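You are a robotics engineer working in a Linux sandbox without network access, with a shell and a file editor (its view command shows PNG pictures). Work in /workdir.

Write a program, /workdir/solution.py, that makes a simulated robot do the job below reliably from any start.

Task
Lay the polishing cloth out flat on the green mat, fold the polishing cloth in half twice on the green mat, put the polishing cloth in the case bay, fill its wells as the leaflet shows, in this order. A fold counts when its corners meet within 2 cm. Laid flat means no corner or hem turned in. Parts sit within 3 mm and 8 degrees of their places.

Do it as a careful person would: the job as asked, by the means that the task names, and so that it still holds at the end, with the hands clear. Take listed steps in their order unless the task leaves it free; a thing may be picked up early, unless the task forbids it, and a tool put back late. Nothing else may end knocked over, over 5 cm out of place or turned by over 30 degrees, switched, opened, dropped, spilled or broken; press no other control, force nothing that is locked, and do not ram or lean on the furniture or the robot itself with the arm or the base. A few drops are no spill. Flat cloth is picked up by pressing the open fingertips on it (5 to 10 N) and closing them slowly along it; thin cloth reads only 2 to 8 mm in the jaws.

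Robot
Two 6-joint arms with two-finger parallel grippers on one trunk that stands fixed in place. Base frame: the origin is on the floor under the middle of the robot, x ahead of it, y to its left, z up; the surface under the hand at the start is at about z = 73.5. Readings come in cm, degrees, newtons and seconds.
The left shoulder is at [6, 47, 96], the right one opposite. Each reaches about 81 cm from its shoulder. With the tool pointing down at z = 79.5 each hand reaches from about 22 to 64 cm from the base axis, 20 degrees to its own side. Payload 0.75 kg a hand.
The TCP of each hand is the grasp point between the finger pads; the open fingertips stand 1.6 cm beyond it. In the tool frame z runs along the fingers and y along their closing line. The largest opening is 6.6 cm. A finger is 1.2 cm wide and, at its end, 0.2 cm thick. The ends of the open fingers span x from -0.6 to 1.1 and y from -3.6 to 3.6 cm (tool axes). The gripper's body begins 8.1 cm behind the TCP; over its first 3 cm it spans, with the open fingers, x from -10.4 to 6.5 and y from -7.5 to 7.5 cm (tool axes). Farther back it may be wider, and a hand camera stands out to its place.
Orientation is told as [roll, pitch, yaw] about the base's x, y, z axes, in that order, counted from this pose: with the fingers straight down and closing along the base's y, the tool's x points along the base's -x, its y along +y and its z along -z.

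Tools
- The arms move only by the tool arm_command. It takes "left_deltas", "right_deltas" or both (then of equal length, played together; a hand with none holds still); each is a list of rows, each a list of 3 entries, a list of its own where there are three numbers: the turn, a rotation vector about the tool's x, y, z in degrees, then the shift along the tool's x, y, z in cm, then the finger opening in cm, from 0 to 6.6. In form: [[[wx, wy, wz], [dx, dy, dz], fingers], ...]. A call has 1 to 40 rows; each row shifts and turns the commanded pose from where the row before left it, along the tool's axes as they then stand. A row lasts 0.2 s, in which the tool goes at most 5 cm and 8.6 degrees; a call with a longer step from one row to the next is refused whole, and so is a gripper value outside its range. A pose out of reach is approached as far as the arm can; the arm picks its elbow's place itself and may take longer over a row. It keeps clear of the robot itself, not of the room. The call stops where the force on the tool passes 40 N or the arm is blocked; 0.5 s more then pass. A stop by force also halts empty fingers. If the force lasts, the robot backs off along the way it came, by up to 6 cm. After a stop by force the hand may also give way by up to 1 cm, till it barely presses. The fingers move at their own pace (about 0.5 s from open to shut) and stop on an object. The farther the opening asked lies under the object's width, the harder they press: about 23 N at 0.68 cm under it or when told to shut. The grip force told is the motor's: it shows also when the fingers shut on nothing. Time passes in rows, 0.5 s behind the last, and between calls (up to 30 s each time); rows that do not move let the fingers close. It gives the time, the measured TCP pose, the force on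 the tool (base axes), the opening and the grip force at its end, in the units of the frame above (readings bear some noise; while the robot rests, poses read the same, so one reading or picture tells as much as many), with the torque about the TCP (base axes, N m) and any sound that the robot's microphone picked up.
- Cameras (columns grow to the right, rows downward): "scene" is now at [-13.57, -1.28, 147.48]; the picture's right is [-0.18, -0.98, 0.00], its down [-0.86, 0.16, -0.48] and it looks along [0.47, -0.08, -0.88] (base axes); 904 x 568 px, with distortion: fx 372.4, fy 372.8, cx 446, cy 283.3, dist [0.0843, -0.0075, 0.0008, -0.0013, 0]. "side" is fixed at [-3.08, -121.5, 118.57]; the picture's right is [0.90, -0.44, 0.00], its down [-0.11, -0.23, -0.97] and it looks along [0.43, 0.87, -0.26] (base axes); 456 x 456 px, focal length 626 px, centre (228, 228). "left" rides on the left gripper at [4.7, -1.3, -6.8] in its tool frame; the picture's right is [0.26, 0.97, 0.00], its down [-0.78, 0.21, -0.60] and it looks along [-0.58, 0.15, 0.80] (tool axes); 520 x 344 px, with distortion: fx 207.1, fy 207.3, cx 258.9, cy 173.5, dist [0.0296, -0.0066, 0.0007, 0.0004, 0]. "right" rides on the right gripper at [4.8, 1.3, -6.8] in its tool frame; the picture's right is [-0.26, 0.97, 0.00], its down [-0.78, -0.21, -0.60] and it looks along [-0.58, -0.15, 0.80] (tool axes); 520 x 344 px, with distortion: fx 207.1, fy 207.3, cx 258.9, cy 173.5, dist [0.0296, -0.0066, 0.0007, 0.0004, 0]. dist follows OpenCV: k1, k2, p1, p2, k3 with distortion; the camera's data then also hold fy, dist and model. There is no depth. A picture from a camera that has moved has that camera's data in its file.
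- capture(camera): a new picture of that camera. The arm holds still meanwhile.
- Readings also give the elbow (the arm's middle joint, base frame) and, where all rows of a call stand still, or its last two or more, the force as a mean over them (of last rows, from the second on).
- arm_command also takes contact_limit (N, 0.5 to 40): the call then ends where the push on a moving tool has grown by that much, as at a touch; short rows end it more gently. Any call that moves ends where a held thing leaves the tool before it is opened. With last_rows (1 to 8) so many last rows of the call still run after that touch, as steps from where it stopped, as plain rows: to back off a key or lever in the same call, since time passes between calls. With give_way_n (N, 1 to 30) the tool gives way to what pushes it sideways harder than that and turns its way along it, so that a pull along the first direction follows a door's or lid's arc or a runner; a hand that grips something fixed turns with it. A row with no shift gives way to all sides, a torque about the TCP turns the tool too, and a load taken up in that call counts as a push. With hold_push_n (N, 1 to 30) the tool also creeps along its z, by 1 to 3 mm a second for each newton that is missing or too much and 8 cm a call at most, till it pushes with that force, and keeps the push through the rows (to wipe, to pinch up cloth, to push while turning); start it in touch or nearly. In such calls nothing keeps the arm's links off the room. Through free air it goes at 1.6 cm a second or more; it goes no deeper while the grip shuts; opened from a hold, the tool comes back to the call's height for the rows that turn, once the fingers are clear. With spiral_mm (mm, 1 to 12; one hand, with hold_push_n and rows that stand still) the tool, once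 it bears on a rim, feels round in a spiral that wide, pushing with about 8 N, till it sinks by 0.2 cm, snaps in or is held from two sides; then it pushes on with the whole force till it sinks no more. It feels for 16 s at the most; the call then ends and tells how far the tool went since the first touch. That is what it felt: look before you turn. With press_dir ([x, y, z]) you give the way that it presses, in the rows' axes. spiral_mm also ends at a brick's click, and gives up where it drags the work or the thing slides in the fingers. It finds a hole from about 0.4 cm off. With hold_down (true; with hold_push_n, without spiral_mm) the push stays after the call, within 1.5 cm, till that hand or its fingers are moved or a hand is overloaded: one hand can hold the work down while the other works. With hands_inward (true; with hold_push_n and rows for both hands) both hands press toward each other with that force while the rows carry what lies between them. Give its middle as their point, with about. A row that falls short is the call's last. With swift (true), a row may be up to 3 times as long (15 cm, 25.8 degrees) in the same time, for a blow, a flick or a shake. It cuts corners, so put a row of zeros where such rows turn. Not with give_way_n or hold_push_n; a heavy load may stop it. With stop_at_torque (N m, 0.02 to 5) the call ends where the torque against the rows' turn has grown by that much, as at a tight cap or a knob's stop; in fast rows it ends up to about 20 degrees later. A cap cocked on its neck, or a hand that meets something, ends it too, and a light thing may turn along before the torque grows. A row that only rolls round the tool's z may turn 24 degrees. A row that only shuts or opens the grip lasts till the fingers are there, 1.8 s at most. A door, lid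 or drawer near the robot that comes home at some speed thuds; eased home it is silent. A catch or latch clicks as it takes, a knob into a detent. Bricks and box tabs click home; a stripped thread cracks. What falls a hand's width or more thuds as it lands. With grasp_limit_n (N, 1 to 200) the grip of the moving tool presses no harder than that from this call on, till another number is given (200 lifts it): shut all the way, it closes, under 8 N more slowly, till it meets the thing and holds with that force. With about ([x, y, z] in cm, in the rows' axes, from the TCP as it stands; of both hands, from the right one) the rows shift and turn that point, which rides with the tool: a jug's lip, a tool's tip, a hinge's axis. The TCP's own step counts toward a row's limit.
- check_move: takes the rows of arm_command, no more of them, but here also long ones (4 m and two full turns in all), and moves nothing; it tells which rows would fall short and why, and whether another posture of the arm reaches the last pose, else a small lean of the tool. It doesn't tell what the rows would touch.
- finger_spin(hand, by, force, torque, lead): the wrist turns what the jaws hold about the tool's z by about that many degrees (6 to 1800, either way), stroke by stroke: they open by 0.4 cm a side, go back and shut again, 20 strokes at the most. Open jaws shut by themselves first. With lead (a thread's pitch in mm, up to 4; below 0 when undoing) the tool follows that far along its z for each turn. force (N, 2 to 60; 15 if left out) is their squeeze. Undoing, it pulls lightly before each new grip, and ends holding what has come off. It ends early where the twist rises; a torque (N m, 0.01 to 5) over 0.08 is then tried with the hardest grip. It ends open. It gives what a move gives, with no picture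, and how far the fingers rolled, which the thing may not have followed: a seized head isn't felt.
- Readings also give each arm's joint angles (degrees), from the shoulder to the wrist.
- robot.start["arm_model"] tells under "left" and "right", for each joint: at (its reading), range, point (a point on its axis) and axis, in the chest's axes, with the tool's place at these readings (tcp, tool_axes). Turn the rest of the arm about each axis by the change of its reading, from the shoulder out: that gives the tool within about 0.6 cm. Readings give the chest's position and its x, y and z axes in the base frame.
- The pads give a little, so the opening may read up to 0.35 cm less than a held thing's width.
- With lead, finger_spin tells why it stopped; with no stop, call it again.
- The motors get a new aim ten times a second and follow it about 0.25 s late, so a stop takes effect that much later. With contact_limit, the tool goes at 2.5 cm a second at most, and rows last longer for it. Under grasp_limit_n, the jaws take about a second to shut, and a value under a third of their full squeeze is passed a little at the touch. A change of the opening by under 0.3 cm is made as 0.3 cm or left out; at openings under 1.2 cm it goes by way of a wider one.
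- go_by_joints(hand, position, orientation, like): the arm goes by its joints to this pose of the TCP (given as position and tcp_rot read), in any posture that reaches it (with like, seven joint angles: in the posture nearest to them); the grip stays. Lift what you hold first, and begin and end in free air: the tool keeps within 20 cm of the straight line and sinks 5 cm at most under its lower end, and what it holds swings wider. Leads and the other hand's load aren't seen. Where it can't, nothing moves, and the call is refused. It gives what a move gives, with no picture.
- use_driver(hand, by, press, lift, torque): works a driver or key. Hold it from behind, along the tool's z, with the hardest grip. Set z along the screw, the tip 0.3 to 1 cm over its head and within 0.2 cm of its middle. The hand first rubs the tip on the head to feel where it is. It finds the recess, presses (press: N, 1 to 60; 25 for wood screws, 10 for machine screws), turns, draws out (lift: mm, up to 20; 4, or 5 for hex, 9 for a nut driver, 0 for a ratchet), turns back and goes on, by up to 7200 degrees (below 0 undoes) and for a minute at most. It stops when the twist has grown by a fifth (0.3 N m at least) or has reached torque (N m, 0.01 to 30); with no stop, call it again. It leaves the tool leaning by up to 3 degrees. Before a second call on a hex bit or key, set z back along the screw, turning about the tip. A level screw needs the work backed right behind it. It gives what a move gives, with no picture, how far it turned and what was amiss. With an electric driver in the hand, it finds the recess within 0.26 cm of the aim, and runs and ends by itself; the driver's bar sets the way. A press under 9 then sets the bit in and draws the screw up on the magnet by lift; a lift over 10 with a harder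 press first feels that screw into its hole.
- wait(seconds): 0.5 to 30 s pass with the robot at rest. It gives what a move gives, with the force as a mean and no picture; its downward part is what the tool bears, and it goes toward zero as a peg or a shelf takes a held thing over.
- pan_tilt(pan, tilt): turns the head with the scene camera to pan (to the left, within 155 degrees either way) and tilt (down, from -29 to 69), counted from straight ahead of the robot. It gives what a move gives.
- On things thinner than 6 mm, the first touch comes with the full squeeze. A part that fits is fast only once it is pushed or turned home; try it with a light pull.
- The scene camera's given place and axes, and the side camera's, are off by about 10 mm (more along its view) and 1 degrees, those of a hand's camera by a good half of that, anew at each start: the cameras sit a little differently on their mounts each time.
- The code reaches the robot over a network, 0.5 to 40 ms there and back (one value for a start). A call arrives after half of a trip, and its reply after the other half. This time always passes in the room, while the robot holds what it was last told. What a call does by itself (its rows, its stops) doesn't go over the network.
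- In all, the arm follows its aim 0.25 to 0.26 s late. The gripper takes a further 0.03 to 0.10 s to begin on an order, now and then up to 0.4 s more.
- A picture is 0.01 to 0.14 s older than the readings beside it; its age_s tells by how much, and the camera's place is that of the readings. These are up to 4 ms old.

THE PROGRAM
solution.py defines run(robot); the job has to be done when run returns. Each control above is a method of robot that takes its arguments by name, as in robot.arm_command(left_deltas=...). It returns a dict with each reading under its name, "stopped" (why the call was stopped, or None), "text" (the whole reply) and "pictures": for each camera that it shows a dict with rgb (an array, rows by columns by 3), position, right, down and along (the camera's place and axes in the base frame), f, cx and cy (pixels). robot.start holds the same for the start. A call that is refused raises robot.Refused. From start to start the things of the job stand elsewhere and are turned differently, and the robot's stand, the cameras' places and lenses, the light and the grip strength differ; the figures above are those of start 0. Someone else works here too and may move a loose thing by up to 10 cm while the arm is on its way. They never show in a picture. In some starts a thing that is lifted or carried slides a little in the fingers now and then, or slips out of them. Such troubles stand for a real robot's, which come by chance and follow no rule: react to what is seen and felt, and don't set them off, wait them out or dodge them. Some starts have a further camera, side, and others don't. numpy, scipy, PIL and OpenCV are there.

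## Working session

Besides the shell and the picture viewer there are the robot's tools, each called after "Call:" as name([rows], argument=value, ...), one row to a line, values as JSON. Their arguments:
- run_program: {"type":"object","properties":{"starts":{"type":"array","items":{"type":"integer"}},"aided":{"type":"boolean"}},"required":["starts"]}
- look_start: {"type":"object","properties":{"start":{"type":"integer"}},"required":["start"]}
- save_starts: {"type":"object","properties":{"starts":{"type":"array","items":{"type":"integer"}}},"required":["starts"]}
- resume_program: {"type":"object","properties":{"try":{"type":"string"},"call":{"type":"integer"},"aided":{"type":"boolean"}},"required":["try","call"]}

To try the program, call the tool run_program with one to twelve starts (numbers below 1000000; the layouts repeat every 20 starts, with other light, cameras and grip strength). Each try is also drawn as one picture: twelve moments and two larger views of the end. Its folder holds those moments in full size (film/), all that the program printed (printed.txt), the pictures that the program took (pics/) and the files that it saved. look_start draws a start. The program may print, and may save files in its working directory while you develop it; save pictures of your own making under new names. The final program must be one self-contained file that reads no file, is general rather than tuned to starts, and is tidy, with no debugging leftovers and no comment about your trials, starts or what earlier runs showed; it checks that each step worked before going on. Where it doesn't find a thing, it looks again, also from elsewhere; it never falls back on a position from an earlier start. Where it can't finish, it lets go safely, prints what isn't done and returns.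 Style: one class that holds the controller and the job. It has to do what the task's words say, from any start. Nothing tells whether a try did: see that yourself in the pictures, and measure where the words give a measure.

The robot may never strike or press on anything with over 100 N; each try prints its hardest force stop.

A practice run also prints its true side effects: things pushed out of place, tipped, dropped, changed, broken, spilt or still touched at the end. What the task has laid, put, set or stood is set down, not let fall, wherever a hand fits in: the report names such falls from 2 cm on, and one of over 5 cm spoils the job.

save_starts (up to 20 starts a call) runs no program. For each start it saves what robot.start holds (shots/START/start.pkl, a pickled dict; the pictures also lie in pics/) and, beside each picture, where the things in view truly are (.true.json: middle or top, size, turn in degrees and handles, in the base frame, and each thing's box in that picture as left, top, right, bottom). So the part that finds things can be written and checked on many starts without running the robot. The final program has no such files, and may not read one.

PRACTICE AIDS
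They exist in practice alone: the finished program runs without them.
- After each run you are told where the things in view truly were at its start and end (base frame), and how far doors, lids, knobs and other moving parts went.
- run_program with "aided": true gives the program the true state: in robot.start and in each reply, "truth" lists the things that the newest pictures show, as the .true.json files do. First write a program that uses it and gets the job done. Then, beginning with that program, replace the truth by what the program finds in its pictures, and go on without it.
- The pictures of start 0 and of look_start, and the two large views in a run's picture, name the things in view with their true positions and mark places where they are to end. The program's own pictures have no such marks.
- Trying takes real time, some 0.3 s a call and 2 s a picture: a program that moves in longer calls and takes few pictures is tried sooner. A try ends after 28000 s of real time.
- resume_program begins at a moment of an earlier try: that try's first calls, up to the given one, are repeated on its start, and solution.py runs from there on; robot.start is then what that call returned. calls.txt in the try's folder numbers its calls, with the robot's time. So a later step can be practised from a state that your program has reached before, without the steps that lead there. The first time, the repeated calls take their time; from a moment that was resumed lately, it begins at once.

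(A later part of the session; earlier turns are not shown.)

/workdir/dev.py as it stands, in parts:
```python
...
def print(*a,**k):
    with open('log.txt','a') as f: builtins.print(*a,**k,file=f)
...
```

```bash
cd /workdir && cat src/60_parts_sight.py src/70_parts.py
```

```text
    # ------------------------------------------ seeing the case and the parts

    def colour_maps(self, camera):
        """For each colour of the parts and the case, how much each pixel has it; judged against the table's wood."""
        rgb = cv2.GaussianBlur(camera["rgb"], (0, 0), 0.6)
        red, blue = self.chroma(rgb)
        light = np.log(rgb[..., 1] + 4)
        wood = (abs(red - 0.08) < 0.08) & (abs(blue + 0.23) < 0.09) & (light > 4.4)
        for values, usual in ((red, 0.08), (blue, -0.23), (light, 5.0)):
            values -= np.median(values[wood]) if wood.sum() > 500 else usual
        lit, neutral = above(light, -2.2, 0.4), above(0.27, abs(red), 0.1)
        maps = {"red": above(red + blue, 0.4, 0.3) * above(red, 0.2, 0.15),
                "green": above(-red - blue, 0.35, 0.3) * above(0.15, blue, 0.1) * above(-red, 0.2, 0.15),
                "blue": above(blue - red, 0.6, 0.3) * above(blue, 0.2, 0.1),
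                "yellow": above(-blue, 0.3, 0.3) * above(0.25, abs(red), 0.1) * above(light, -0.9, 0.3),
                "brown": above(red - blue, 0.09, 0.1) * above(-light, 0.2, 0.25) * above(0.3, abs(red), 0.1),
                "cool": above(blue - red, 0.15, 0.15) * above(blue, 0.08, 0.08) * lit,
                "dark": above(-light, 0.7, 0.5) * neutral * above(blue, -0.2, 0.1)}
        maps["slate"] = np.maximum(maps["cool"] * neutral, maps["dark"])
        maps["grey"] = maps["cool"] * neutral * above(light, -0.4, 0.3)
        maps["plain"] = np.ones_like(light)
        if camera["name"] in HANDS:
            maps["plain"] -= self.behind_fingers(camera)
        return {colour: (values * maps["plain"]).astype(np.float32) for colour, values in maps.items()}

    def likeness(self, camera, maps, name, feet, axes):
        """How well a part with these feet and axes fits the picture: about 1 where it is, 0 elsewhere."""
        bands = [band for band in PARTS[name]["bands"] if band[3]]
        view = unit(camera["at"] - feet - axes * bands[-1][1] / 2)
        end_on = (view * axes).sum(-1)
        near = unit(view - axes * end_on[:, None] + 1e-6)
        frame = np.stack([near, np.cross(axes, near), axes * np.ones_like(near)], 1)
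        side_on = np.sqrt(1 - end_on ** 2)
        total, weights = 0, 0

        def seen(colour, points):
            pixels = self.project(camera, feet[:, None] + np.array(points, float) @ frame)
            return self.sample(maps[colour], pixels).mean(1), self.sample(maps["plain"], pixels).mean(1)

        def ring(radius, z, angles):
            return [toward(angle) * radius + UP * z for angle in angles]

        for low, high, radius, colour in bands:
            heights = low + (high - low) * vec(0.2, 0.5, 0.8)
            patches = [([p for z in heights for p in ring(radius, z, (-55, -15, 15, 55))],
                        [p for z in heights for p in ring(radius + 0.35, z, (-90, 90))], (high - low) * side_on)]
            if high == bands[-1][1]:
                patches.append((ring(radius - 0.2, high, range(0, 360, 30)) + ring(radius / 2, high, range(0, 360, 90)),
                                ring(radius + 0.35, high, range(90, 271, 20)), 1.6 * radius * np.maximum(end_on, 0)))
            if low == 0:
                patches.append((ring(radius, 0.25, (-45, -15, 15, 45)), ring(radius + 0.4, -0.1, (-45, -15, 15, 45)), 0.6))
            for inside, outside, size in patches:
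                (match, shown), (spill, _) = seen(colour, inside), seen(colour, outside)
                weight = size * (2 if high == bands[-1][1] else 1)
                total, weights = total + weight * (match - spill * shown), weights + weight * (0.3 + 0.7 * shown)
        return total / weights

    def search_part(self, camera, maps, name, feet, axis=UP):
        """The likeliest of these feet, refined, and its likeness."""
        for step in (0.25, 0.06, None):
            scores = self.likeness(camera, maps, name, feet, axis)
            foot = feet[scores > scores.max() - 0.01].mean(0) if step is None else feet[scores.argmax()]
            if step:
                feet = foot + grid(5 * step, 5 * step, step)
        return foot, scores.max()

    def in_case(self, x, y, z=CASE_Z):
        return at_height(self.case + self.case_axes @ vec(x, y, 0), z)

    def search_case(self, camera, maps, centres, yaws):
        """The likeliest of these places of the case by its grey block of wells: (likeness, centre, yaw)."""
        wells = np.array([part["well"] for part in PARTS.values()])
        block = vec(0, -9.8, 0) + grid(9.45, 4.65, 1.55)
        block = block[(norm(block[:, None, :2] - wells[:, :2]) - wells[:, 2]).min(1) > 0.35]
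        around = vec(0, -9.8, 0) + grid(10.8, 6, 1.2)
        around = around[(around[:, 0] > 10.5) | (abs(around[:, 1] + 9.8) > 5.5)]
        holes = np.array([vec(x, y, 0) + toward(angle) * radius / 2 for x, y, radius in wells for angle in (0, 120, 240)])
        options = []
        for yaw in yaws:
            grey = [self.sample(maps["grey"], self.project(camera, centres[:, None] + points @ turn(UP * yaw).T)).mean(1)
                    for points in (block, around, holes)]
            scores = grey[0] - 0.7 * grey[1] - 0.5 * grey[2]
            options.append((scores.max(), centres[scores > scores.max() - 0.005].mean(0), yaw))
        return max(options, key=lambda option: option[0])

    def case_edges(self, camera, focus=None):
        """The rims of the empty wells and of their block; the well of the part named as focus counts most."""
        def grey(colours):
            red, blue = self.chroma(colours)
            return (abs(red) < 0.16) & (blue > -0.1) & (blue < 0.25) & (colours[..., 1] > 50)

        def hole(inside, outside):
            return 1.0 * (grey(outside) & (outside[..., 1] > 1.2 * inside[..., 1]) & (abs(self.chroma(inside)[0]) < 0.25))

        def near_side(inside, outside):
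            return 1.0 * (grey(inside) & grey(outside) & (inside[..., 1] > 1.12 * outside[..., 1] + 4))

        def far_side(inside, outside):
            return 1.0 * (grey(inside) & (inside[..., 1] > 80) & ((inside[..., 1] > 1.2 * outside[..., 1])
                          | (self.chroma(inside)[1] - self.chroma(outside)[1] > 0.12)))

        def rim(inside, outside):
            return 1.0 * ((outside[..., 1] > 1.5 * inside[..., 1]) & (self.chroma(outside)[1] < -0.1))

        edges = []
        for name in (name for name in PARTS if name not in self.seated):
            x, y, radius = PARTS[name]["well"]
            out = np.array([toward(angle) for angle in range(0, 360, 3 if name == focus else 12)])
            edges.append((self.in_case(x, y, FLOOR_Z + WELL_DEPTH) + out * radius, np.cross(UP, out), out, hole))
        for start, end, count in (((10, -15), (10, -4.6), 14), ((10, -4.6), (-10, -4.6), 22), ((-10, -4.6), (-10, -15), 14),
                                  ((-10, -15), (10, -15), 22), ((10, -4.6), (10, 15), 14)):
            strength, z = (rim, CASE_Z + 0.2) if end[1] > 0 else (far_side, CASE_Z)
            start, end = self.in_case(*start, z), self.in_case(*end, z)
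            if (camera["at"] - start) @ unit(np.cross(end - start, UP)) > 1:
                strength = near_side
            along = np.tile(end - start, (count, 1))
            edges.append((start + along * np.linspace(0.04, 0.96, count)[:, None], along, np.cross(along, UP), strength))
        return edges

    def covered(self, camera, places):
        """The pixels that the fingers and the parts at {name: (foot, axis)} cover."""
        covered = self.behind_fingers(camera) if camera["name"] in HANDS else np.zeros(camera["rgb"].shape[:2], np.uint8)
        for name, (foot, axis) in places.items():
            across = unit(np.cross(axis, vec(1, 0.1, 0.2)))
            ring = np.array([turn(axis * angle) @ across for angle in range(0, 360, 30)])
            for low, high, radius, _ in PARTS[name]["bands"]:
                points = np.concatenate([foot + axis * z + ring * (radius + 0.08) for z in (low, high)])
                if name in self.seated:
                    points[:, 2] = np.maximum(points[:, 2], CASE_Z)
                if ((points - camera["at"]) @ camera["axes"][:, 2]).min() > 1:
                    pixels = np.clip(self.project(camera, points), -999, 1999).astype(np.int32)
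                    cv2.fillConvexPoly(covered, cv2.convexHull(pixels), 1)
        return covered

    def seat(self, name):
        """Where a part's foot stands in its well."""
        return self.in_case(*PARTS[name]["well"][:2], FLOOR_Z)

    def seats(self):
        return {name: (self.seat(name), UP) for name in self.seated}

    def fit_to_case(self, camera, widths, spread, held=None):
        """The change that puts the camera right by the case's edges, and how many points on them show."""
        places = self.seats()
        if held:
            point, axes = self.pose_behind(camera)
            places[held] = (point + axes @ self.held[0], axes @ self.held[1])
        plain = 1 - self.covered(camera, places)
        change, seen = self.fit_camera(dict(camera, rgb=camera["rgb"] * plain[..., None]),
                                       self.case_edges(camera, held), widths, spread)
        return change, seen.sum()

    def find_case(self, camera, maps, centres, yaws):
        """Look for the case at these places; False if it does not show."""
        likeness, centre, yaw = self.search_case(camera, maps, centres, yaws)
        if likeness < 0.3:
            return False
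        self.case, self.case_axes = centre, turn(UP * yaw)
        change, seen = self.fit_to_case(camera, (5, 3, 2), vec(3, 3, 0, 0, 0, 3))
        if seen >= 30:
            back = turn(-UP * change[5])
            self.case = at_height(camera["at"] + back @ (centre - camera["at"] - change[:3]), CASE_Z)
            self.case_axes = back @ self.case_axes
        self.trace("case %.2f seen %d %s yaw %.1f" % (likeness, seen, self.case - self.mat, rotvec(self.case_axes)[2]), [])
        return True

    def survey(self):
        """Find the case and the parts that stand on the table; False if the case does not show."""
        self.park()
        camera = self.look("scene")
        maps = self.colour_maps(camera)
        if not self.find_case(camera, maps, self.on_mat(5, -38, CASE_Z) + grid(14, 16, 0.8), range(-40, 41, 5)):
            return False
        feet = self.on_mat(-2, -34, TABLE_Z) + grid(22, 32, 0.5)
        feet = feet[(np.abs((feet - self.case) @ self.case_axes)[:, :2] > vec(10.5, 15.5)).any(1)]
        self.places = self.seats()
        for name in (name for name in PARTS if name not in self.seated):
            plain = 1 - self.covered(camera, self.places)
            foot, likeness = self.search_part(camera, {colour: m * plain for colour, m in maps.items()}, name, feet)
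            self.trace("%s %.2f %s" % (name, likeness, foot - self.mat), [])
            if likeness > 0.4:
                self.places[name] = (foot, UP)
        return True

    def fit_held(self, camera, name):
        """Find how the part sits between the fingers, from the edges of its rings; False if they do not show."""
        view = dict(camera, at=self.mount["right"][0], axes=self.mount["right"][1])
        rgb = cv2.GaussianBlur(camera["rgb"], (0, 0), 1)
        level = cv2.GaussianBlur(rgb, (0, 0), 5).mean(-1, keepdims=True) + 12
        gx, gy = (cv2.Sobel(rgb, -1, *order, scale=1 / 8) / level for order in ((1, 0), (0, 1)))
        slopes = np.stack([(gy * gy).mean(-1), -2 * (gx * gy).mean(-1), (gx * gx).mean(-1)], -1)
        foot, axis = self.held
        near = unit(np.cross(axis, np.cross(view["at"] - foot, axis)))
        frame = np.stack([near, np.cross(axis, near), axis])
        arcs = [(z, radius, angle) for z, radius, half in PARTS[name]["rings"]
                for angle in np.linspace(-half, half, 20)]
        weights = np.array([2.0 if z == 0 or half == 180 else 1 for z, _, half in PARTS[name]["rings"]]).repeat(20)
        points = foot + np.array([toward(angle) * radius + UP * z for z, radius, angle in arcs]) @ frame
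        along = np.array([toward(angle + 90) for _, _, angle in arcs]) @ frame
        u, v = unit(self.project(view, points + along * 1e-2) - self.project(view, points)).T
        change = np.zeros(4)
        for halves, counts in (((1.2, 0, 1.6, 24), (25, 1, 17, 17)), ((0.15, 0.1, 0.3, 3), (7, 5, 7, 7)),
                               ((0.05, 0.04, 0.1, 1), (5, 5, 5, 5))):
            steps = np.meshgrid(*(np.linspace(-half, half, count) for half, count in zip(halves, counts)))
            changes = change + np.stack(steps, -1).reshape(-1, 4)
            moved = points @ turn(changes[:, 3:] * vec(0, -1, 0)) + changes[:, None, :3]
            pixels = self.project(view, moved)
            slope = np.sqrt(np.abs((self.sample(slopes, pixels) * np.stack([u * u, u * v, v * v], -1)).sum(-1)))
            slope[:, :20] *= above(pixels[:, 30, 1] - pixels[:, 10, 1], 4, 2)[:, None]  # the ring over it may hide the foot
            scores = slope / (slope + 0.05) @ weights / weights.sum()
            best = (scores - 0.02 * np.minimum(norm(changes / vec(0.5, 0.2, 0.5, 2.5)), 8)).argmax()
            change = changes[best]
        self.trace("held %.2f change %s" % (scores[best], change), [])
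        if scores[best] > 0.42:
            tilt = turn(vec(0, change[3], 0))
            self.held = (tilt @ foot + change[:3], tilt @ axis)
        return scores[best] > 0.42

    def place_by_case(self):
        """Look at the case with the right hand to learn that arm's error there; False if it does not show."""
        for x, y, z in ((-13, -8, 90), (-15, -3, 93), (-11, -13, 88)):
            point = self.in_case(x, y, z)
            axes = self.leaning("right", point, 0)
            if axes is not None:
                self.approach({"right": (point, axes)}, None)
                if self.look_at_case((18, 9, 4, 2), (1, 1, 0.6, 1.5, 1.5, 2)):
                    return True
        return False

    def look_at_case(self, widths, spread, held=None):
        """Learn the right arm's error anew from the case in its hand's picture; False if too little of it shows."""
        camera = self.look("right")
        if held:
            self.fit_held(camera, held)
        change, seen = self.fit_to_case(camera, widths, vec(*spread), held)
        self.trace("case seen %d change %s" % (seen, change), [])
        self.last_camera = self.moved(camera, change)
        if seen >= 25:
            self.note_arm_error("right", camera["read"], self.pose_behind(self.moved(camera, change)))
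        return seen >= 25

    # ------------------------------------------------------ filling the wells

    @staticmethod
    def tips_on(name, foot, axes):
        """Where the fingertips are when a tool with these axes holds a part that stands at foot."""
        return foot + UP * (PARTS[name]["grip"] + 0.8 * -axes[2, 2]) + axes[:, 2] * 0.8

    @staticmethod
    def width_of(name):
        return 2 * max(radius for _, _, radius, _ in PARTS[name]["bands"])

    def grasp_axes(self, name, foot, lean, spare):
        """The tool's axes, with this lean, that hold the part at foot best clear of the others; or None."""
        options = []
        for change in range(-100, 101, 10):
            axes = tool_axes(self.bearing("right", foot) + change, lean)
            tips = self.tips_on(name, foot, axes)
            if all(self.reaches("right", tips + UP * z, axes) for z in (-1, 4)):
                room = self.clearance(tips, axes, self.width_of(name) + spare, [name])
                options.append((min(room, spare / 2) - abs(change) / 100, axes))
        return max(options, key=lambda option: option[0])[1] if options else None

    def part_from_hand(self, name, reach):
        """Place a part anew by the right hand's picture; False if it is not within reach of where it was."""
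        camera = self.look("right")
        foot, likeness = self.search_part(camera, self.colour_maps(camera), name,
                                          self.places[name][0] + grid(reach, reach, 0.3))
        self.trace("%s seen %.2f moved %s" % (name, likeness, foot - self.places[name][0]), [])
        if likeness > 0.4:
            self.places[name] = (foot, UP)
        return likeness > 0.4

    def take_part(self, name):
        """Grip a standing part with the lean that its well needs, and lift it; False if it is not held."""
        hand, part = "right", PARTS[name]
        lean = next((lean for lean in range(0, 46, 3) if self.grasp_axes(name, self.seat(name) + UP, lean, 1) is not None), None)
        axes = None if lean is None else self.grasp_axes(name, self.places[name][0], lean, 2)
        if axes is None:
            return False
        over = part["bands"][-1][1] - part["grip"] + 1.6
        opening = self.width_of(name) + 2

        def tips(height):
            return self.tips_on(name, self.places[name][0], axes) + UP * height

        self.approach({hand: (at_height(tips(0), TRAVEL_Z - 2), axes)}, OPEN)
        if not self.part_from_hand(name, 4):
            return False
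        self.move(hand, tips(over + 0.8), axes, opening)
        self.steer({hand: (tips(over), axes)})
        if not self.part_from_hand(name, 1.5):
            return False
        for height in np.r_[np.arange(over - 0.5, 0.3, -1.1), 0.2, 0]:
            self.steer({hand: (tips(height), axes)})
        self.trace("at part, off %s" % (self.pose(hand)[0] - tips(0)), [hand])
        self.grip({hand: [0, 0, 0]})
        point, turned = self.pose(hand)
        foot, upright = turned.T @ (self.places[name][0] - point), turned.T @ UP
        upright = unit(upright * vec(1, 0, 1))
        self.held = (foot * vec(1, 0, 1), upright)
        self.move(hand, at_height(self.aim(hand)[0], TRAVEL_Z - 3 + part["grip"]), step=2.5)
        self.trace("lifted", [hand])
        del self.places[name]
        self.lean = lean
        return self.holds_part(name)

    def holds_part(self, name):
        if self.reading["right_opening"] < self.width_of(name) * 0.6:
            self.held = None
        return self.held is not None

    def held_place(self):
        point, axes = self.pose("right")
        return point + axes @ self.held[0], axes @ self.held[1]

    def holding_pose(self, foot, axes):
        """The hand's pose, near these axes, that holds the part upright with its foot there."""
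        axis = axes @ self.held[1]
        axes = turn(unit(np.cross(axis, UP)) * np.degrees(np.arccos(np.clip(axis[2], -1, 1)))) @ axes
        return foot - axes @ self.held[0], axes

    def hold_over(self, seat, heights, axes):
        for height in heights:
            self.steer({"right": self.holding_pose(seat + UP * (WELL_DEPTH + height), axes)})

    def lower_into(self, seat):
        """Lower the held part into its well till it meets something; gives how high over its seat it then is.

        The joints stick and slip under small corrections but repeat a whole stroke well, so the stroke
        is rehearsed over the well till it ends at its middle, and only then carried through.
        """
        hand, mark = "right", seat + UP * (WELL_DEPTH + 0.55)
        end, axes = self.aim(hand)
        end = end + mark - self.held_place()[0]
        out = self.bearing(hand, seat)
        aside = UP * 2.4 - toward(out) * 0.9 + toward(out + 90) * 1.1

        def stroke(depth):
            self.play(self.route([{hand: (point, axes, None)} for point in
                                  (end + UP * 2, end + aside, end + aside, end + UP * 1.6, end - UP * depth)], 0.55))

        log = []
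        for count in range(6):
            stroke(0)
            miss = self.held_place()[0] - mark
            log.append("%s F%.0f" % (miss.round(2), self.reading["right_ft_force"][2]))
            end = end - miss * (1 if count < 2 else 0.6)
            if norm(miss[:2]) < 0.08 and count:
                break
        free, end = self.reading[hand + "_ft_force"][2], end - toward(out) * 0.14  # the wrist trails outward
        stroke(1.1)
        for count in range(11):
            miss, push = self.held_place()[0] - seat, self.reading[hand + "_ft_force"][2] - free
            log.append("%s F%.0f" % (miss.round(2), self.reading["right_ft_force"][2]))
            on_rim = miss[2] > WELL_DEPTH - 0.45
            if count > 4 if on_rim else push > 7:
                break
            shift = UP * np.clip((push - 4) / 12, -0.3, 0.3) - unit(at_height(miss, 0)) * 0.25 if on_rim else -UP * 0.4
            self.move(hand, self.aim(hand)[0] + shift)
        self.trace("lowered " + " ".join(log), [])
        return self.held_place()[0][2] - seat[2]

    def insert_part(self, name):
        """Stand the held part in its well and let go; False if it is lost or does not go in."""
        hand = "right"
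        for attempt in range(6):
            seat = self.seat(name)
            axes = self.grasp_axes(name, seat + UP, self.lean, 1.2)
            if attempt % 3 == 0:
                point = at_height(self.holding_pose(seat, axes)[0], TRAVEL_Z - 3 + PARTS[name]["grip"]) - toward(yaw_of(axes)) * 2
                self.approach({hand: (point, self.leaning(hand, point, yaw_of(axes), self.lean))}, 0)
                if not self.holds_part(name):
                    return False
                self.look_at_case((16, 8, 3, 2), (1, 1, 0.5, 1.2, 1.2, 1.5), name)
                self.debug(name, "high")
            self.move(hand, *self.holding_pose(seat + UP * (WELL_DEPTH + 6), axes), step=2)
            self.hold_over(seat, (5, 4.5), axes)
            self.look_at_case((7, 3, 2), (0.5, 0.5, 0.15, 0.3, 0.3, 0.7), name)
            self.hold_over(seat, (3.3, 2.4), axes)
            self.look_at_case((3, 2), (0.2, 0.2, 0, 0, 0, 0.3), name)
            self.debug(name, "low")
            if not self.holds_part(name):
                return False
            if self.lower_into(seat) < 0.8:
                break
        else:
            return False
        self.release_part()
        return True

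    def release_part(self):
        hand = "right"
        self.grip({hand: [self.reading[hand + "_opening"] + 1.3] * 2})
        self.held = None
        start, turned = self.pose(hand)
        for height in (0.5, 1.5, 3, 5):
            self.steer({hand: (start + UP * height, turned)})
        self.move(hand, self.aim(hand)[0] + UP * 4)
```

```bash
cd /workdir && cat src/20_cams.py
```

```text
    # --------------------------------------------------------------- cameras

    @staticmethod
    def camera_of(picture):
        u, _, v = np.linalg.svd(np.array([picture["right"], picture["down"], picture["along"]], float).T)
        lens = np.array([[picture["f"], 0, picture["cx"]], [0, picture.get("fy", picture["f"]), picture["cy"]],
                         [0, 0, 1.0]])
        return {"at": np.array(picture["position"], float), "axes": u @ v, "lens": lens,
                "dist": np.array(picture.get("dist", np.zeros(5)), float),
                "rgb": np.asarray(picture["rgb"], np.float32)}

    @staticmethod
    def moved(camera, change):
        return dict(camera, at=camera["at"] + change[:3], axes=turn(change[3:6]) @ camera["axes"])

    @staticmethod
    def project(camera, points):
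        local = (points - camera["at"]) @ camera["axes"]
        depth = np.maximum(local[..., 2], 1e-3)
        x, y = local[..., 0] / depth, local[..., 1] / depth
        k1, k2, p1, p2 = camera["dist"][:4]
        r2 = np.minimum(x * x + y * y, 4)
        scale = 1 + k1 * r2 + k2 * r2 * r2
        plane = np.stack([x * scale + 2 * p1 * x * y + p2 * (r2 + 2 * x * x),
                          y * scale + 2 * p2 * x * y + p1 * (r2 + 2 * y * y)], -1)
        return plane * np.diag(camera["lens"])[:2] + camera["lens"][:2, 2]

    @staticmethod
    def on_plane(camera, pixels, z):
        flat = cv2.undistortPoints(np.array(pixels, float).reshape(-1, 1, 2), camera["lens"], camera["dist"])
        rays = np.c_[flat[:, 0], np.ones(len(flat))] @ camera["axes"].T
        return camera["at"] + rays * ((z - camera["at"][2]) / rays[:, 2])[:, None]

    @staticmethod
    def sample(image, pixels):
        pixels = np.clip(pixels, -9, 9999).astype(np.float32)
        return cv2.remap(image, pixels[..., 0], pixels[..., 1], cv2.INTER_LINEAR, borderValue=0)

    @staticmethod
    def chroma(rgb):
        """Log ratios of red and of blue to green."""
        log = np.log(rgb + 4)
        return log[..., 0] - log[..., 1], log[..., 2] - log[..., 1]

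    def look(self, name):
        """A new picture with the best known pose of its camera."""
        camera = self.camera_of(self.robot.capture(camera=name)["pictures"][name])
        camera["rgb"] *= self.gains[name].astype(np.float32)
        camera["name"] = name
        if name == "scene":
            return self.moved(camera, self.head_error)
        offset, axes = self.told_mount[name]
        tool = camera["axes"] @ axes.T
        camera["read"] = (camera["at"] - tool @ offset, tool)
        return self.mounted(camera, self.true_pose(name, *camera["read"]))

    def mounted(self, camera, pose):
        offset, axes = self.mount[camera["name"]]
        return dict(camera, at=pose[0] + pose[1] @ offset, axes=pose[1] @ axes)

    def pose_behind(self, camera):
        """The pose of the hand that carries this camera."""
        offset, axes = self.mount[camera["name"]]
        tool = camera["axes"] @ axes.T
        return camera["at"] - tool @ offset, tool

    def edge_hits(self, camera, points, outward, width, strength):
        """Search across model edges, width pixels to each side.

        strength(inside, outside) rates the colours on both sides of a place.
        Gives the best pixels, the edges' normals in the picture and the ratings.
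        """
        pixels = self.project(camera, points)
        normals = unit(self.project(camera, points + outward * 1e-2) - pixels)
        steps = np.arange(-width - 2, width + 2.01, 0.25)
        lines = pixels[:, None] + normals[:, None] * steps[None, :, None]
        colours = self.sample(cv2.GaussianBlur(camera["rgb"], (0, 0), 0.7), lines)
        rating = strength(colours[:, :-16], colours[:, 16:]) * (colours.sum(-1).min(1) > 0)[:, None]
        peak = rating * np.abs(colours[:, 11:-5] - colours[:, 5:-11]).sum(-1)
        rows, best = np.arange(len(points)), peak.argmax(1)
        return lines[rows, best + 8], normals, rating[rows, best]

    def fit_camera(self, camera, edges, widths, spread):
        """Correct a camera's pose on known edges: a list of (points, along, outward, strength).

        spread tells how far each of the six numbers may be off, 0 for none.
        Gives the change, and for each point whether it was seen in its place.
        """
        points, along = (np.concatenate([edge[i] for edge in edges]) for i in (0, 1))
        change, seen = np.zeros(6), np.zeros(len(points), bool)
        for width in widths:
            guess = self.moved(camera, change)
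            found = [self.edge_hits(guess, p, out, width, strength) for p, _, out, strength in edges]
            hits, _, rating = (np.concatenate(column) for column in zip(*found))
            good = rating > 0
            if good.sum() < 12:
                return change, np.zeros(len(points), bool)
            tangent = unit(self.project(guess, points + along * 1e-2) - self.project(guess, points))
            across = tangent[:, ::-1] * vec(1, -1)

            def misses(x):
                return ((self.project(self.moved(camera, x), points) - hits) * across).sum(1)

            def costs(x, scale):
                off = misses(x * spread)[good] / max(scale, 0.5)
                return np.r_[np.sign(off) * np.sqrt(np.log1p(off ** 2)), x / 2]

            for scale in (width / 3, width / 8):
                change = spread * least_squares(costs, change / np.maximum(spread, 1e-9), args=(scale,), max_nfev=15).x
            seen = good & (np.abs(misses(change)) < 1.2)
        return change, seen

    # ----------------------------------------------------------- calibration

    @staticmethod
    def finger_edges(opening):
        """Points on the fingertips' outline as the hand's camera sees it, with tangents and normals."""
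        points, along, outward = [], [], []
        for side in (1, -1):
            front, back = vec(0.486, opening / 2, 0), vec(-0.486, opening / 2 - 0.01, -0.02)
            rim = front + vec(0, 0.19, 0)
            for a, b, out in ((front, back, vec(0, -1, 0)), (rim, rim + vec(0.62, 1.27, -3), vec(1, 0, 0.2)),
                              (back, back + vec(-1.09, 0.31, -3), vec(-0.3, -1, 0))):
                mirror = vec(1, side, 1)
                points += [(a + (b - a) * f) * mirror for f in np.linspace(0.15, 0.85, 8)]
                along += [(b - a) * mirror] * 8
                outward += [out * mirror] * 8
        return np.array(points), np.array(along), np.array(outward)

    def calibrate_mount(self, camera):
        """Find where a hand's camera sits from its view of the open fingers."""
        hand = camera["name"]
        view = dict(camera, at=self.told_mount[hand][0], axes=self.told_mount[hand][1])
        points, along, outward = self.finger_edges(self.reading[hand + "_opening"])
        normals = unit(self.project(view, points + outward * 1e-2) - self.project(view, points))
        light = cv2.GaussianBlur(np.log(view["rgb"][..., 1] + 25), (0, 0), 2)
        axis = np.arange(-2.2, 2.21, 0.17)
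        shifts = np.stack(np.meshgrid(axis, axis, axis), -1).reshape(-1, 3)
        pixels = self.project(view, points[None] - shifts[:, None])
        contrast = self.sample(light, pixels + 3 * normals) - self.sample(light, pixels - 3 * normals)
        view["at"] = view["at"] + shifts[np.clip(contrast, 0, 0.6).mean(1).argmax()]

        def brighter(inside, outside):
            return 1.0 * (outside[..., 1] > 1.25 * inside[..., 1] + 4)

        change, seen = self.fit_camera(view, [(points, along, outward, brighter)], (6, 3, 2),
                                       vec(1, 1, 1, 0.2, 0.2, 0.2))
        if seen.mean() < 0.7:
            return False
        view = self.moved(view, change)
        self.mount[hand] = (view["at"], view["axes"])
        return True

    def on_mat(self, x, y, z=MAT_Z):
        return at_height(self.mat + self.mat_axes @ vec(x, y, 0), z)

    def mat_edges(self):
        def green_to_wood(inside, outside):
            red, blue = self.chroma(outside)
            return 1.0 * ((self.chroma(inside)[0] < -0.22) & (inside[..., 1] > 35) & (red > -0.14) & (red < 0.26)
                          & (blue < -0.06) & (outside[..., 0] > 1.35 * inside[..., 0]))

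        edges = []
        for angle in (0, 90, 180, 270):
            out, along = self.mat_axes @ toward(angle), self.mat_axes @ toward(angle + 90)
            points = self.mat + out * MAT / 2 + along * np.linspace(-17.5, 17.5, 30)[:, None]
            edges.append((points, np.tile(along, (30, 1)), np.tile(out, (30, 1)), green_to_wood))
        return edges

    def fit_to_mat(self, camera, widths, spread):
        """The change that puts the camera right by the mat's edges, or None if too few show."""
        change, seen = self.fit_camera(camera, self.mat_edges(), widths, spread)
        sides = np.sort(seen.reshape(4, -1).sum(1))
        return change if sides[1] >= 7 and sides.sum() >= 45 else None

    def balance_colours(self, camera):
        """Set a camera's gains so that the mat has its known colour."""
        grid = np.array([[self.on_mat(x, y) for x in range(-16, 17, 2)] for y in range(-16, 17, 2)])
        colours = self.sample(camera["rgb"], self.project(camera, grid)).reshape(-1, 3)
        colours = colours[(self.chroma(colours)[0] < -0.25) & (colours[:, 1] > 55)]
        if len(colours) > 30:
            gains = vec(71, 114, 94) / np.median(colours, 0)
            self.gains[camera["name"]] = self.gains[camera["name"]] * gains / gains[1]

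    def find_mat(self, camera):
        red, _ = self.chroma(cv2.GaussianBlur(camera["rgb"], (0, 0), 1.2))
        green = (red < -0.27) & (camera["rgb"][..., 1] > camera["rgb"][..., 2]) & (camera["rgb"][..., 1] > 45)
        green = cv2.morphologyEx(green.astype(np.uint8), cv2.MORPH_OPEN, np.ones((3, 3), np.uint8))
        outlines = cv2.findContours(green, cv2.RETR_EXTERNAL, cv2.CHAIN_APPROX_NONE)[0]
        for outline in sorted(outlines, key=cv2.contourArea, reverse=True)[:3]:
            points = self.on_plane(camera, outline[:, 0], MAT_Z)[:, :2].astype(np.float32)
            centre, size, angle = cv2.minAreaRect(points)
            if max(abs(s - MAT) for s in size) < 4:
                self.mat, self.mat_axes = at_height(centre, MAT_Z), turn(UP * wrap(angle, 90))
                return True
        return False

    def calibrate_head(self):
        """Find the mat and set the scene camera right by it."""
        for pan, tilt in ((0, 48), (15, 44), (-15, 52)):
            self.reading = self.robot.pan_tilt(pan=pan, tilt=tilt)
            camera = self.look("scene")
            if self.find_mat(camera):
                change = self.fit_to_mat(camera, (6, 3, 2), vec(1, 1, 1, 0.7, 0.7, 1.5))
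                if change is not None:
                    self.head_error = change
                    self.balance_colours(self.moved(camera, change))
                    return True
        return False

    def calibrate_arm(self, hand):
        """Look at the mat from two places to learn the camera's mount and the arm's error."""
        side = SIDE[hand]
        mounted = False
        for x, y, z, yaw in ((-12, 9, 25, -30), (3, 15, 25, -90), (-13, 12, 20, -60), (-8, 14, 30, -45)):
            point = self.on_mat(x, y * side, TABLE_Z + z)
            axes = self.leaning(hand, point, yaw * side)
            if axes is None:
                continue
            self.move(hand, point, axes, OPEN, 4.8, rest=2)
            camera = self.look(hand)
            mounted = mounted or self.calibrate_mount(camera)
            camera = self.mounted(camera, self.true_pose(hand, *camera["read"]))
            change = self.fit_to_mat(camera, (26, 12, 5, 2), vec(1, 1, 0.7, 3, 3, 3)) if mounted else None
            if change is not None:
                camera = self.moved(camera, change)
                self.note_arm_error(hand, camera["read"], self.pose_behind(camera))
                if len(self.arm_errors[hand]) == 1:
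                    self.balance_colours(camera)
                else:
                    break
        self.park(hand)
        return bool(self.arm_errors[hand])
```

```bash
cd /workdir && cat tmp/ed.py; sed -n 1,200p dev.py
```

```text
def sub(p,a,b,n=1):
    p={'H':'src/00_head.py','A':'src/10_arms.py','C':'src/20_cams.py','CS':'src/30_cloth_sight.py','CH':'src/40_cloth_hand.py','FL':'src/45_flat.py','FO':'src/50_fold.py','S':'src/60_parts_sight.py','P':'src/70_parts.py','J':'src/90_job.py'}.get(p,p)
    t=open(p).read(); assert t.count(a)==n,(p,a,t.count(a)); open(p,'w').write(t.replace(a,b))
def put(p,name,text):
    """Replace the method name (with its decorator) by text."""
    import re
    p={'H':'src/00_head.py','A':'src/10_arms.py','C':'src/20_cams.py','CS':'src/30_cloth_sight.py','CH':'src/40_cloth_hand.py','FL':'src/45_flat.py','FO':'src/50_fold.py','S':'src/60_parts_sight.py','P':'src/70_parts.py','J':'src/90_job.py'}.get(p,p)
    t=open(p).read(); m=re.search(r'(    @staticmethod\n)?    def %s\(.*?(?=\n\n    (?:def |@|# -)|\Z)'%name,t,re.S); assert m,name
    new=t[:m.start()]+text.strip('\n')+t[m.end():] if text.strip() else t[:m.start()].rstrip('\n')+t[m.end():]
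    open(p,'w').write(new.rstrip('\n')+'\n')
import glob,sys,time,pickle
_src=''.join(open(f).read() for f in sorted(glob.glob('/workdir/src/[0-9]*.py')))
exec(compile(_src,'/workdir/tmp/all.py','exec'))
try: open('/workdir/tmp/all.py','w').write(_src)
except OSError: pass
np.set_printoptions(precision=2,suppress=True,linewidth=200)
def rpy(R): return Rotation.from_matrix(R@TOOL_DOWN).as_euler('xyz',degrees=True)
import builtins
def print(*a,**k):
    with open('log.txt','a') as f: builtins.print(*a,**k,file=f)
class Spy:
    """Robot wrapper that keeps the truth and prints stops."""
    def __init__(s,robot):
        s.r=robot; s.start=robot.start; s.Refused=robot.Refused; s.truth=robot.start.get('truth'); s.n=0; s.clock=0
    def __getattr__(s,name):
        def call(**kw):
            r=getattr(s.r,name)(**kw); s.n+=1; s.clock=r.get('clock',s.clock)
            if name=='capture' and 'truth' in r: s.truth=r['truth']
            if r.get('stopped'): print(f'  [{s.n}] STOP',r['stopped'][:160])
            if name=='arm_command':
                for l in r['text'].split('\n'):
                    if not l.startswith(('left_','right_','clock','chest','head','left joints allow','right joints allow','truth','stops so far')) and not r.get('stopped') and l.strip(): print(f'  [{s.n}] TEXT',l[:250])
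            return r
        return call
class Dev(Job):
    def __init__(s,robot):
        super().__init__(Spy(robot)); s.k=0
    def thing(s,name):
        for t in s.robot.truth or []:
            if t['name']==name: return t
    def show(s,h,tag=''):
        r=s.reading; p,R=s.pose(h); a,B=s.aim(h)
        print(f"[{s.robot.n}] {tag} t={r['clock']} {h} aim {a} {rpy(B).round()} off {p-a} F {r[h+'_ft_force']} op {r[h+'_opening']} gf {r[h+'_grip_force']}")
    def offset(s):
        t=s.thing('green mat'); return s.mat-np.array(t['top']) if t else np.zeros(3)
    def corners(s):
        t=s.thing('polishing cloth'); return t and np.array(t['own_corners'])+s.offset()
    def topview(s,cam,x0=-26,x1=24,y0=-44,y1=46,res=0.125,z=73.8):
        X=np.stack(np.meshgrid(np.arange(x1,x0,-res)+s.mat[0],np.arange(y1,y0,-res)+s.mat[1],[z],indexing='ij'),-1)[:,:,0]
        im=np.clip(s.sample(cam['rgb'],s.project(cam,X)),0,255).astype(np.uint8)[...,::-1].copy()
        return im,lambda p:(int((s.mat[1]+y1-p[1])/res),int((s.mat[0]+x1-p[0])/res))
    def snap(s,tag,cam=None,marks=()):
        cam=cam or s.look('scene'); im,px=s.topview(cam); c=s.corners(); t=s.thing('polishing cloth')
        if c is not None:
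            for i,p in enumerate(c): cv2.circle(im,px(p),2,(255,0,0),-1); cv2.putText(im,str(i),px(p),0,.5,(255,255,255))
            print(f'[{s.robot.n}] SNAP {s.k} {tag} t={s.robot.clock}',(c-s.mat).round(1).tolist(),'top',t['top_z'],'open',t['lies_open'])
        for p,d in marks: cv2.circle(im,px(p),5,(0,255,255) if d<1.2 else (0,0,255),1)
        cv2.putText(im,f'{s.k} {tag}',(3,16),0,.6,(0,255,255),2); cv2.imwrite(f'top_{s.k:02d}.png',im)
        pickle.dump((tag,dict(cam,rgb=np.clip(cam['rgb'],0,255).astype(np.uint8)),s.mat,s.mat_axes,c,t),open(f'snap_{s.k:02d}.pkl','wb')); s.k+=1
        pickle.dump(({k:v for k,v in s.__dict__.items() if k!='robot' and not callable(v)},s.robot.n,s.robot.truth),open(f'state_{s.k-1:02d}.pkl','wb'))
        return cam
    @classmethod
    def restore(cls,robot,folder,k):
        s=cls.__new__(cls); d,n,t=pickle.load(open(f'/workdir/runs/{folder}/state_{k:02d}.pkl','rb')); s.__dict__.update(dict(dict(places={},seated=[],case=None,case_axes=np.eye(3),held=None,lean=0,lowest_at=None,true_corner=False),**d)); s.robot=Spy(robot); s.robot.n=n; s.robot.truth=t
        for h in HANDS:
            if norm(s.pose(h)[0]-s.aim(h)[0])>3: s.command[h]=s.read_tcp(h)
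        return s
    def setup(s):
        s.park(); assert s.calibrate_head()
        for h in HANDS: assert s.calibrate_arm(h); print(h,s.mount[h][0]-s.told_mount[h][0],[e for _,e in s.arm_errors[h]])
        print('mat',s.mat,rotvec(s.mat_axes),'offset',s.offset(),'head',s.head_error,s.gains)
    def side(s,tag):
        try: cv2.imwrite(f'side_{tag}.png',np.asarray(s.robot.capture(camera='side')['pictures']['side']['rgb'])[...,::-1])
        except Exception as e: pass
    def trace(s,tag,hands):
        r=s.reading
        print(f"[{s.robot.n}] {tag} t={r['clock']}",*[f"| {h[0]} at {(s.pose(h)[0]-s.mat).round(1)} lag {(s.aim(h)[0]-s.pose(h)[0]).round(1)} yaw {yaw_of(s.pose(h)[1]):.0f} lean {np.degrees(np.arccos(-s.pose(h)[1][2,2])):.0f} F {r[h+'_ft_force']} op {r[h+'_opening']} gf {r[h+'_grip_force']}" for h in hands])
        if tag in ('hang',): s.side(f'{s.robot.n:03d}')
    def see_cloth(s):
        s.park(); cam=s.look('scene'); look=s.look; park=s.park
        s.look=lambda n:cam; s.park=lambda:None
        try: r=super().see_cloth()
        finally: del s.look, s.park
        s.snap('see',cam,[(k['tip'],s.corner_doubt(k)) for k in r['corners']] if r else ())
        if r: print('    area %.0f sides %.1f %.1f over %.1f'%(r['area'],*r['sides'],s.overhang(r)),*[f"| {(k['tip']-s.mat)[:2].round(1)} y{k['yaw']:.0f} a{k['angle']:.0f} b{k['blunt']:.1f} r{k['runs'][0]:.0f},{k['runs'][1]:.0f} d{s.corner_doubt(k):.1f}" for k in r['corners'][:4]])
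        return r
    def shot(s,h,tag,centre=None,half=55,zoom=3):
        """Upright close-up from a hand's camera, saved as cu_NN.png."""
        cam=s.look(h); c=s.project(cam,s.pose(h)[0] if centre is None else centre)
        im=cv2.getRectSubPix(np.clip(255*(cam['rgb']/255)**0.7,0,255).astype(np.uint8),(2*half,2*half),tuple(np.clip(c,0,519).astype(float)))[::-1,::-1,::-1]
        im=cv2.resize(im,(250,250),interpolation=cv2.INTER_CUBIC); cv2.putText(im,tag,(3,14),0,.45,(0,255,255))
        cv2.imwrite(f'cu_{len(glob.glob("cu_*.png")):02d}.png',im)
    def look_away(s):
        s.park(); s.robot.pan_tilt(pan=150,tilt=-20)
def variant():
    import os
    n=len(glob.glob('/workdir/tmp/var_*')); open(f'/workdir/tmp/var_{n}','w').close(); return n
def near(cs,p): return min(cs,key=lambda k:norm((k['tip']-p)[:2]))
def view(s,name,tag,centre,half=14):
    """Crop of half cm round a point from any camera, saved as a close-up."""
    cam=s.camera_of(s.robot.capture(camera=name)['pictures'][name]) if name=='side' else s.look(name)
    c=s.project(cam,centre); n=int(cam['lens'][0,0]*half/((centre-cam['at'])@cam['axes'][:,2]))
    im=cv2.getRectSubPix(np.clip(255*(cam['rgb']/255)**0.8,0,255).astype(np.uint8),(2*n,2*n),tuple(c.astype(float)))[...,::-1]
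    if name in HANDS: im=im[::-1,::-1]
    im=cv2.resize(im,(250,250),interpolation=cv2.INTER_CUBIC); cv2.putText(im,tag,(3,14),0,.45,(0,255,255))
    cv2.imwrite(f'cu_{len(glob.glob("cu_*.png")):02d}.png',im)
def spread(s):
    c=s.corners(); print('SPREAD 3d %.2f 2d %.2f'%(norm(c[:,None]-c[None]).max(),norm((c[:,None]-c[None])[...,:2]).max()))
def truth(s):
    s.robot.capture(camera='scene'); return s.corners()
def save_pic(s,cam,tag):
    pickle.dump((dict(cam,rgb=np.clip(cam['rgb'],0,255).astype(np.uint8)),s.mat,s.mat_axes,s.corners(),s.reading[cam['name']+'_opening'] if cam['name'] in HANDS else 0),open(f'pic_{tag}.pkl','wb'))
def _debug(s,name,tag):
    cam=s.last_camera; im=np.clip(255*(cam['rgb']/255)**0.8,0,255).astype(np.uint8)[...,::-1].copy(); im=cv2.resize(im,None,fx=2,fy=2,interpolation=cv2.INTER_CUBIC)
    dot=lambda P,c:[cv2.circle(im,tuple((q*2+.5).round().astype(int).tolist()),0,c,-1) for q in np.clip(s.project(cam,P),-9,999)]
    for e in s.case_edges(cam): dot(e[0],(0,255,255))
    p,R=s.pose_behind(cam); f,a=p+R@s.held[0],R@s.held[1]; ring=np.array([turn(a*t)@unit(np.cross(a,vec(1,0,0))) for t in range(0,360,10)])
    for z,r,_ in PARTS[name]['rings']: dot(f+a*z+ring*r,(255,0,255))
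    im=im[::-1,::-1][190:,330:730].copy(); cv2.putText(im,name+' '+tag,(3,14),0,.5,(0,255,255)); cv2.imwrite(f'cu_{len(glob.glob("cu_*.png")):02d}.png',im)
    pickle.dump((name,tag,dict(cam,rgb=np.clip(cam['rgb'],0,255).astype(np.uint8)),{k:v for k,v in s.__dict__.items() if k not in('robot','last_camera') and not callable(v)}),open(f'dbg_{len(glob.glob("dbg_*.pkl")):02d}.pkl','wb'))
Dev.debug=_debug
def parts_truth(s):
    s.robot.capture(camera='scene'); c=s.thing('optics care case')
    print('case',c and (c['centre'],c['yaw']),*[(t['name'][:7],(np.array(t['centre'])-(c['centre'] if c else 0))[:2].round(1).tolist(),t['foot_top_z'][0],t['tilt']) for t in s.robot.truth if t['name'] in ('lens spray','dust blower','swab tube','dusting brush','grease pot','colour filter')])
def jac(s,h):
    m=s.robot.start['arm_model'][h]; q=np.array(s.reading[h+'_joint angles'])-m['at']; R=np.eye(3); t=np.zeros(3); cols=[]; p=s.read_tcp(h)[0]-s.robot.start['chest position']
    for i in range(7):
        a=R@np.array(m['axis'][i],float); o=R@np.array(m['point'][i],float)+t
        if i!=2: cols.append(np.r_[np.cross(a,p-o)*np.pi/180,a])
        D=turn(a*q[i]); R=D@R; t=D@(t-o)+o
    return np.array(cols).T
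_play=Job.play
def play(s,rows,**o):
    r=_play(s,rows,**o)
    if getattr(s,'jlog',None) is not None:
        h='right'; p,R=s.read_tcp(h); c,C=s.command[h]; J=jac(s,h)
        s.jlog.append((s.robot.n,np.array(s.reading[h+'_joint angles'])[[0,1,3,4,5,6]],np.linalg.solve(J,np.r_[c-p,rotvec(C@R.T)]),J,p,R,s.reading[h+'_ft_force']))
    return r
Dev.play=play
import os
START=int(os.getcwd().split('start')[-1]) if 'start' in os.getcwd() else int(os.environ.get('START',0))
def report(s,tag,sight):
    c=s.corners(); c=c[np.argsort([heading(p-c.mean(0))%360 for p in c])]
    print('R',tag,'a%.0f'%sight['area'],'lnrf',norm(np.roll(c,-1,0)-c).round(1),'diag',norm(c[:2]-c[2:]).round(1),'z',(c[:,2]-MAT_Z).round(1),'top %.1f'%(s.thing('polishing cloth')['top_z']-MAT_Z),'over %.1f'%s.overhang(sight),'#%d'%(s.k-1))
def hems(s,tag=''):
    c=s.corners(); c=c[np.argsort([wrap(heading(p-c.mean(0))+45) for p in c])]
    print('HEMS',tag,'near right far left',norm(np.roll(c,-1,0)-c).round(1),'z',(c[:,2]-MAT_Z).round(1),'x',(c[:,0]-s.mat[0]).round(1))
def strip_report(s,sight):
    c=s.corners(); c=c[np.argsort(c[:,1])]; out=[]
    for pair in (c[2:],c[:2]):
        lo,hi=pair[np.argsort(pair[:,2])]; out.append((hi-lo).round(1))
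    print('R fold1 top-lower left',out[0],'right',out[1],'hem',(c.mean(0)-s.mat).round(1),'sides',np.round(sight['sides'],1),'#%d'%(s.k-1))
def square_report(s,across):
    c=s.corners(); d=(c-c.mean(0))@turn(UP*across)
    print('R square along',d[:,0].round(1),'out',d[:,1].round(1),'z',(c[:,2]-MAT_Z).round(1),'SPREAD %.2f'%norm(c[:,None]-c[None]).max(),'#%d'%(s.k-1))
```

```bash
cd /workdir && grep -a -l "R part" runs/*/log.txt | cut -c6-8 | uniq -c; grep -a -h "R part" runs/10*/log.txt | cut -c1-100 | head -30;  grep -a -h "case seen" runs/102_start514/log.txt | cut -c1-120
```

```text
      1 102
R part dust blower True 98s true foot (73.9, 0) seen [ 0.1 -0.1] 0.71
R part lens spray True 54s true foot (73.9, 0) seen [ 0.1 -0.1] 0.69
R part dusting brush True 51s true foot (73.9, 0) seen [ 0.5 -0.1] 0.47
R part swab tube True 45s true foot (73.9, 0) seen [0.1 0.1] 0.70
R part grease pot True 55s true foot (73.9, 0) seen [-3.2 -3.3] 0.36
R part green filter True 40s true foot (73.9, 0) seen [ 1.3 -0.7] 0.73
R part red filter True 40s true foot (73.9, 0) seen [ 1.3 -0.6] 0.74
[216] case seen 284 change [-0.17  2.03  0.68  0.06  0.85 -1.27] t=282.1
[259] case seen 143 change [0.17 0.78 0.08 0.48 0.67 0.8 ] t=330.1
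[263] case seen 171 change [-0.07 -0.2  -0.19  0.47 -0.04 -0.37] t=333.0
[266] case seen 140 change [ 0.03 -0.05  0.    0.    0.   -0.04] t=334.9
[279] case seen 0 change [0. 0. 0. 0. 0. 0.] t=355.0
[282] case seen 0 change [0. 0. 0. 0. 0. 0.] t=356.7
[295] case seen 182 change [-0.6   0.47  0.1  -1.14 -0.2  -1.08] t=376.5
[298] case seen 141 change [-0.    0.    0.    0.    0.   -0.01] t=378.6
[336] case seen 138 change [ 0.35  0.85  0.2  -2.21  0.82  0.32] t=426.8
[340] case seen 118 change [-0.08 -0.33 -0.01  0.53  0.04  0.29] t=429.7
[343] case seen 93 change [0.   0.06 0.   0.   0.   0.25] t=431.9
[381] case seen 201 change [ 0.14 -0.36 -0.15  1.22  0.16  0.48] t=479.7
[385] case seen 202 change [-0.01  0.07  0.12 -0.18 -0.09 -0.11] t=482.5
[388] case seen 118 change [-0.02  0.06  0.    0.    0.   -0.06] t=484.4
[423] case seen 159 change [-0.24 -0.16 -0.12  0.14 -0.97 -0.19] t=531.0
[427] case seen 144 change [ 0.11 -0.21  0.08  0.31  0.08 -0.16] t=533.9
[430] case seen 101 change [0.03 0.03 0.   0.   0.   0.01] t=535.9
[462] case seen 132 change [ 0.    0.46 -0.04 -1.27  0.24  0.05] t=574.4
[466] case seen 135 change [ 0.08 -0.17 -0.05  0.13 -0.18 -0.45] t=577.3
[469] case seen 117 change [-0.02  0.05  0.    0.    0.    0.1 ] t=579.2
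[503] case seen 106 change [-0.14  0.01 -0.04  0.45 -0.12  0.4 ] t=628.1
[507] case seen 132 change [-0.    0.18  0.   -0.64 -0.04 -0.16] t=630.9
[510] case seen 101 change [ 0.03 -0.01  0.    0.    0.    0.18] t=632.6
[541] case seen 90 change [-0.09 -0.34  0.06  0.81 -0.08  0.29] t=668.3
[545] case seen 125 change [ 0.09 -0.01  0.02 -0.03  0.2  -0.07] t=671.2
[548] case seen 103 change [-0.    0.08  0.    0.    0.   -0.23] t=672.8
```

```bash
cd /workdir && sed -n '/^\[259\]/,/R part dust blower/p' runs/102_start514/log.txt | cut -c1-420; grep -a -l "lowered" runs/*/log.txt | cut -c6-8 | uniq -c
```

```text
[259] held 0.66 change [ 0.17  0.12 -0.55  4.5 ] t=330.1
[259] case seen 143 change [0.17 0.78 0.08 0.48 0.67 0.8 ] t=330.1
[263] held 0.60 change [-0.1   0.12 -0.45  3.  ] t=333.0
[263] case seen 171 change [-0.07 -0.2  -0.19  0.47 -0.04 -0.37] t=333.0
[266] held 0.64 change [ 0.02  0.1  -0.4   2.  ] t=334.9
[266] case seen 140 change [ 0.03 -0.05  0.    0.    0.   -0.04] t=334.9
[275] lowered [-0.3   0.48  0.86] F7 [-0.09  0.13  0.86] F18 [ 0.01  0.01 -0.53] F2 [ 0.4  -0.18  1.43] F14 [ 0.37 -0.17  1.4 ] F8 [ 0.36 -0.13  1.41] F8 [ 0.34 -0.12  1.42] F4 [ 0.33 -0.11  1.39] F4 [ 0.3 -0.1  1.4] F3 t=351.9
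[279] held 0.74 change [0.12 0.09 0.95 8.  ] t=355.0
[279] case seen 0 change [0. 0. 0. 0. 0. 0.] t=355.0
[282] held 0.71 change [-0.15 -0.05  0.8   0.5 ] t=356.7
[282] case seen 0 change [0. 0. 0. 0. 0. 0.] t=356.7
[291] lowered [ 0.43 -0.32  1.15] F2 [-0.14 -0.11 -0.18] F3 [-0.04  0.07  0.07] F1 [-0.   -0.09  1.65] F10 [ 0.04 -0.07  1.66] F5 [ 0.07 -0.08  1.68] F4 [ 0.13 -0.02  1.7 ] F3 [0.18 0.02 1.68] F6 [0.19 0.07 1.71] F2 t=373.6
[295] held 0.63 change [ 0.2  -0.03 -0.05  0.5 ] t=376.5
[295] case seen 182 change [-0.6   0.47  0.1  -1.14 -0.2  -1.08] t=376.5
[298] held 0.69 change [ 0.07  0.   -0.2   0.5 ] t=378.6
[298] case seen 141 change [-0.    0.    0.    0.    0.   -0.01] t=378.6
[309] lowered [ 0.01 -0.07 -0.01] F3 [0.14 0.01 0.11] F3 [-0.09 -0.01 -0.14] F2 [ 0.01 -0.05  0.07] F2 [ 0.04 -0.01  1.24] F3 [ 0.16 -0.    1.19] F2 [ 0.1  -0.03  0.86] F3 [ 0.11 -0.05  0.44] F3 [ 0.12 -0.07  0.09] F4 [ 0.16 -0.07  0.07] F9 [ 0.28 -0.05  0.04] F15 t=399.9
[317] SNAP 10 dust blower t=408.6 [[8.9, -23.5, 0.7], [9.2, -24.1, 0.5], [9.6, -23.9, 0.3], [8.6, -23.4, 0.8]] top 76.8 open 0.26
R part dust blower True 98s true foot (73.9, 0) seen [ 0.1 -0.1] 0.71
      1 072
      1 074
      1 075
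      1 076
      1 102
```

```bash
cd /workdir && python3 - <<'E'
import cv2,glob,numpy as np
fs=sorted(glob.glob('runs/102_start514/cu_*.png')); print(len(fs))
ims=[cv2.imread(f) for f in fs]; ims=[i for i in ims if i.shape[1]==400][:5]
cv2.imwrite('tmp/m.png',np.hstack([cv2.resize(i,None,fx=.75,fy=.75) for i in ims]))
E
```

```text
16
```

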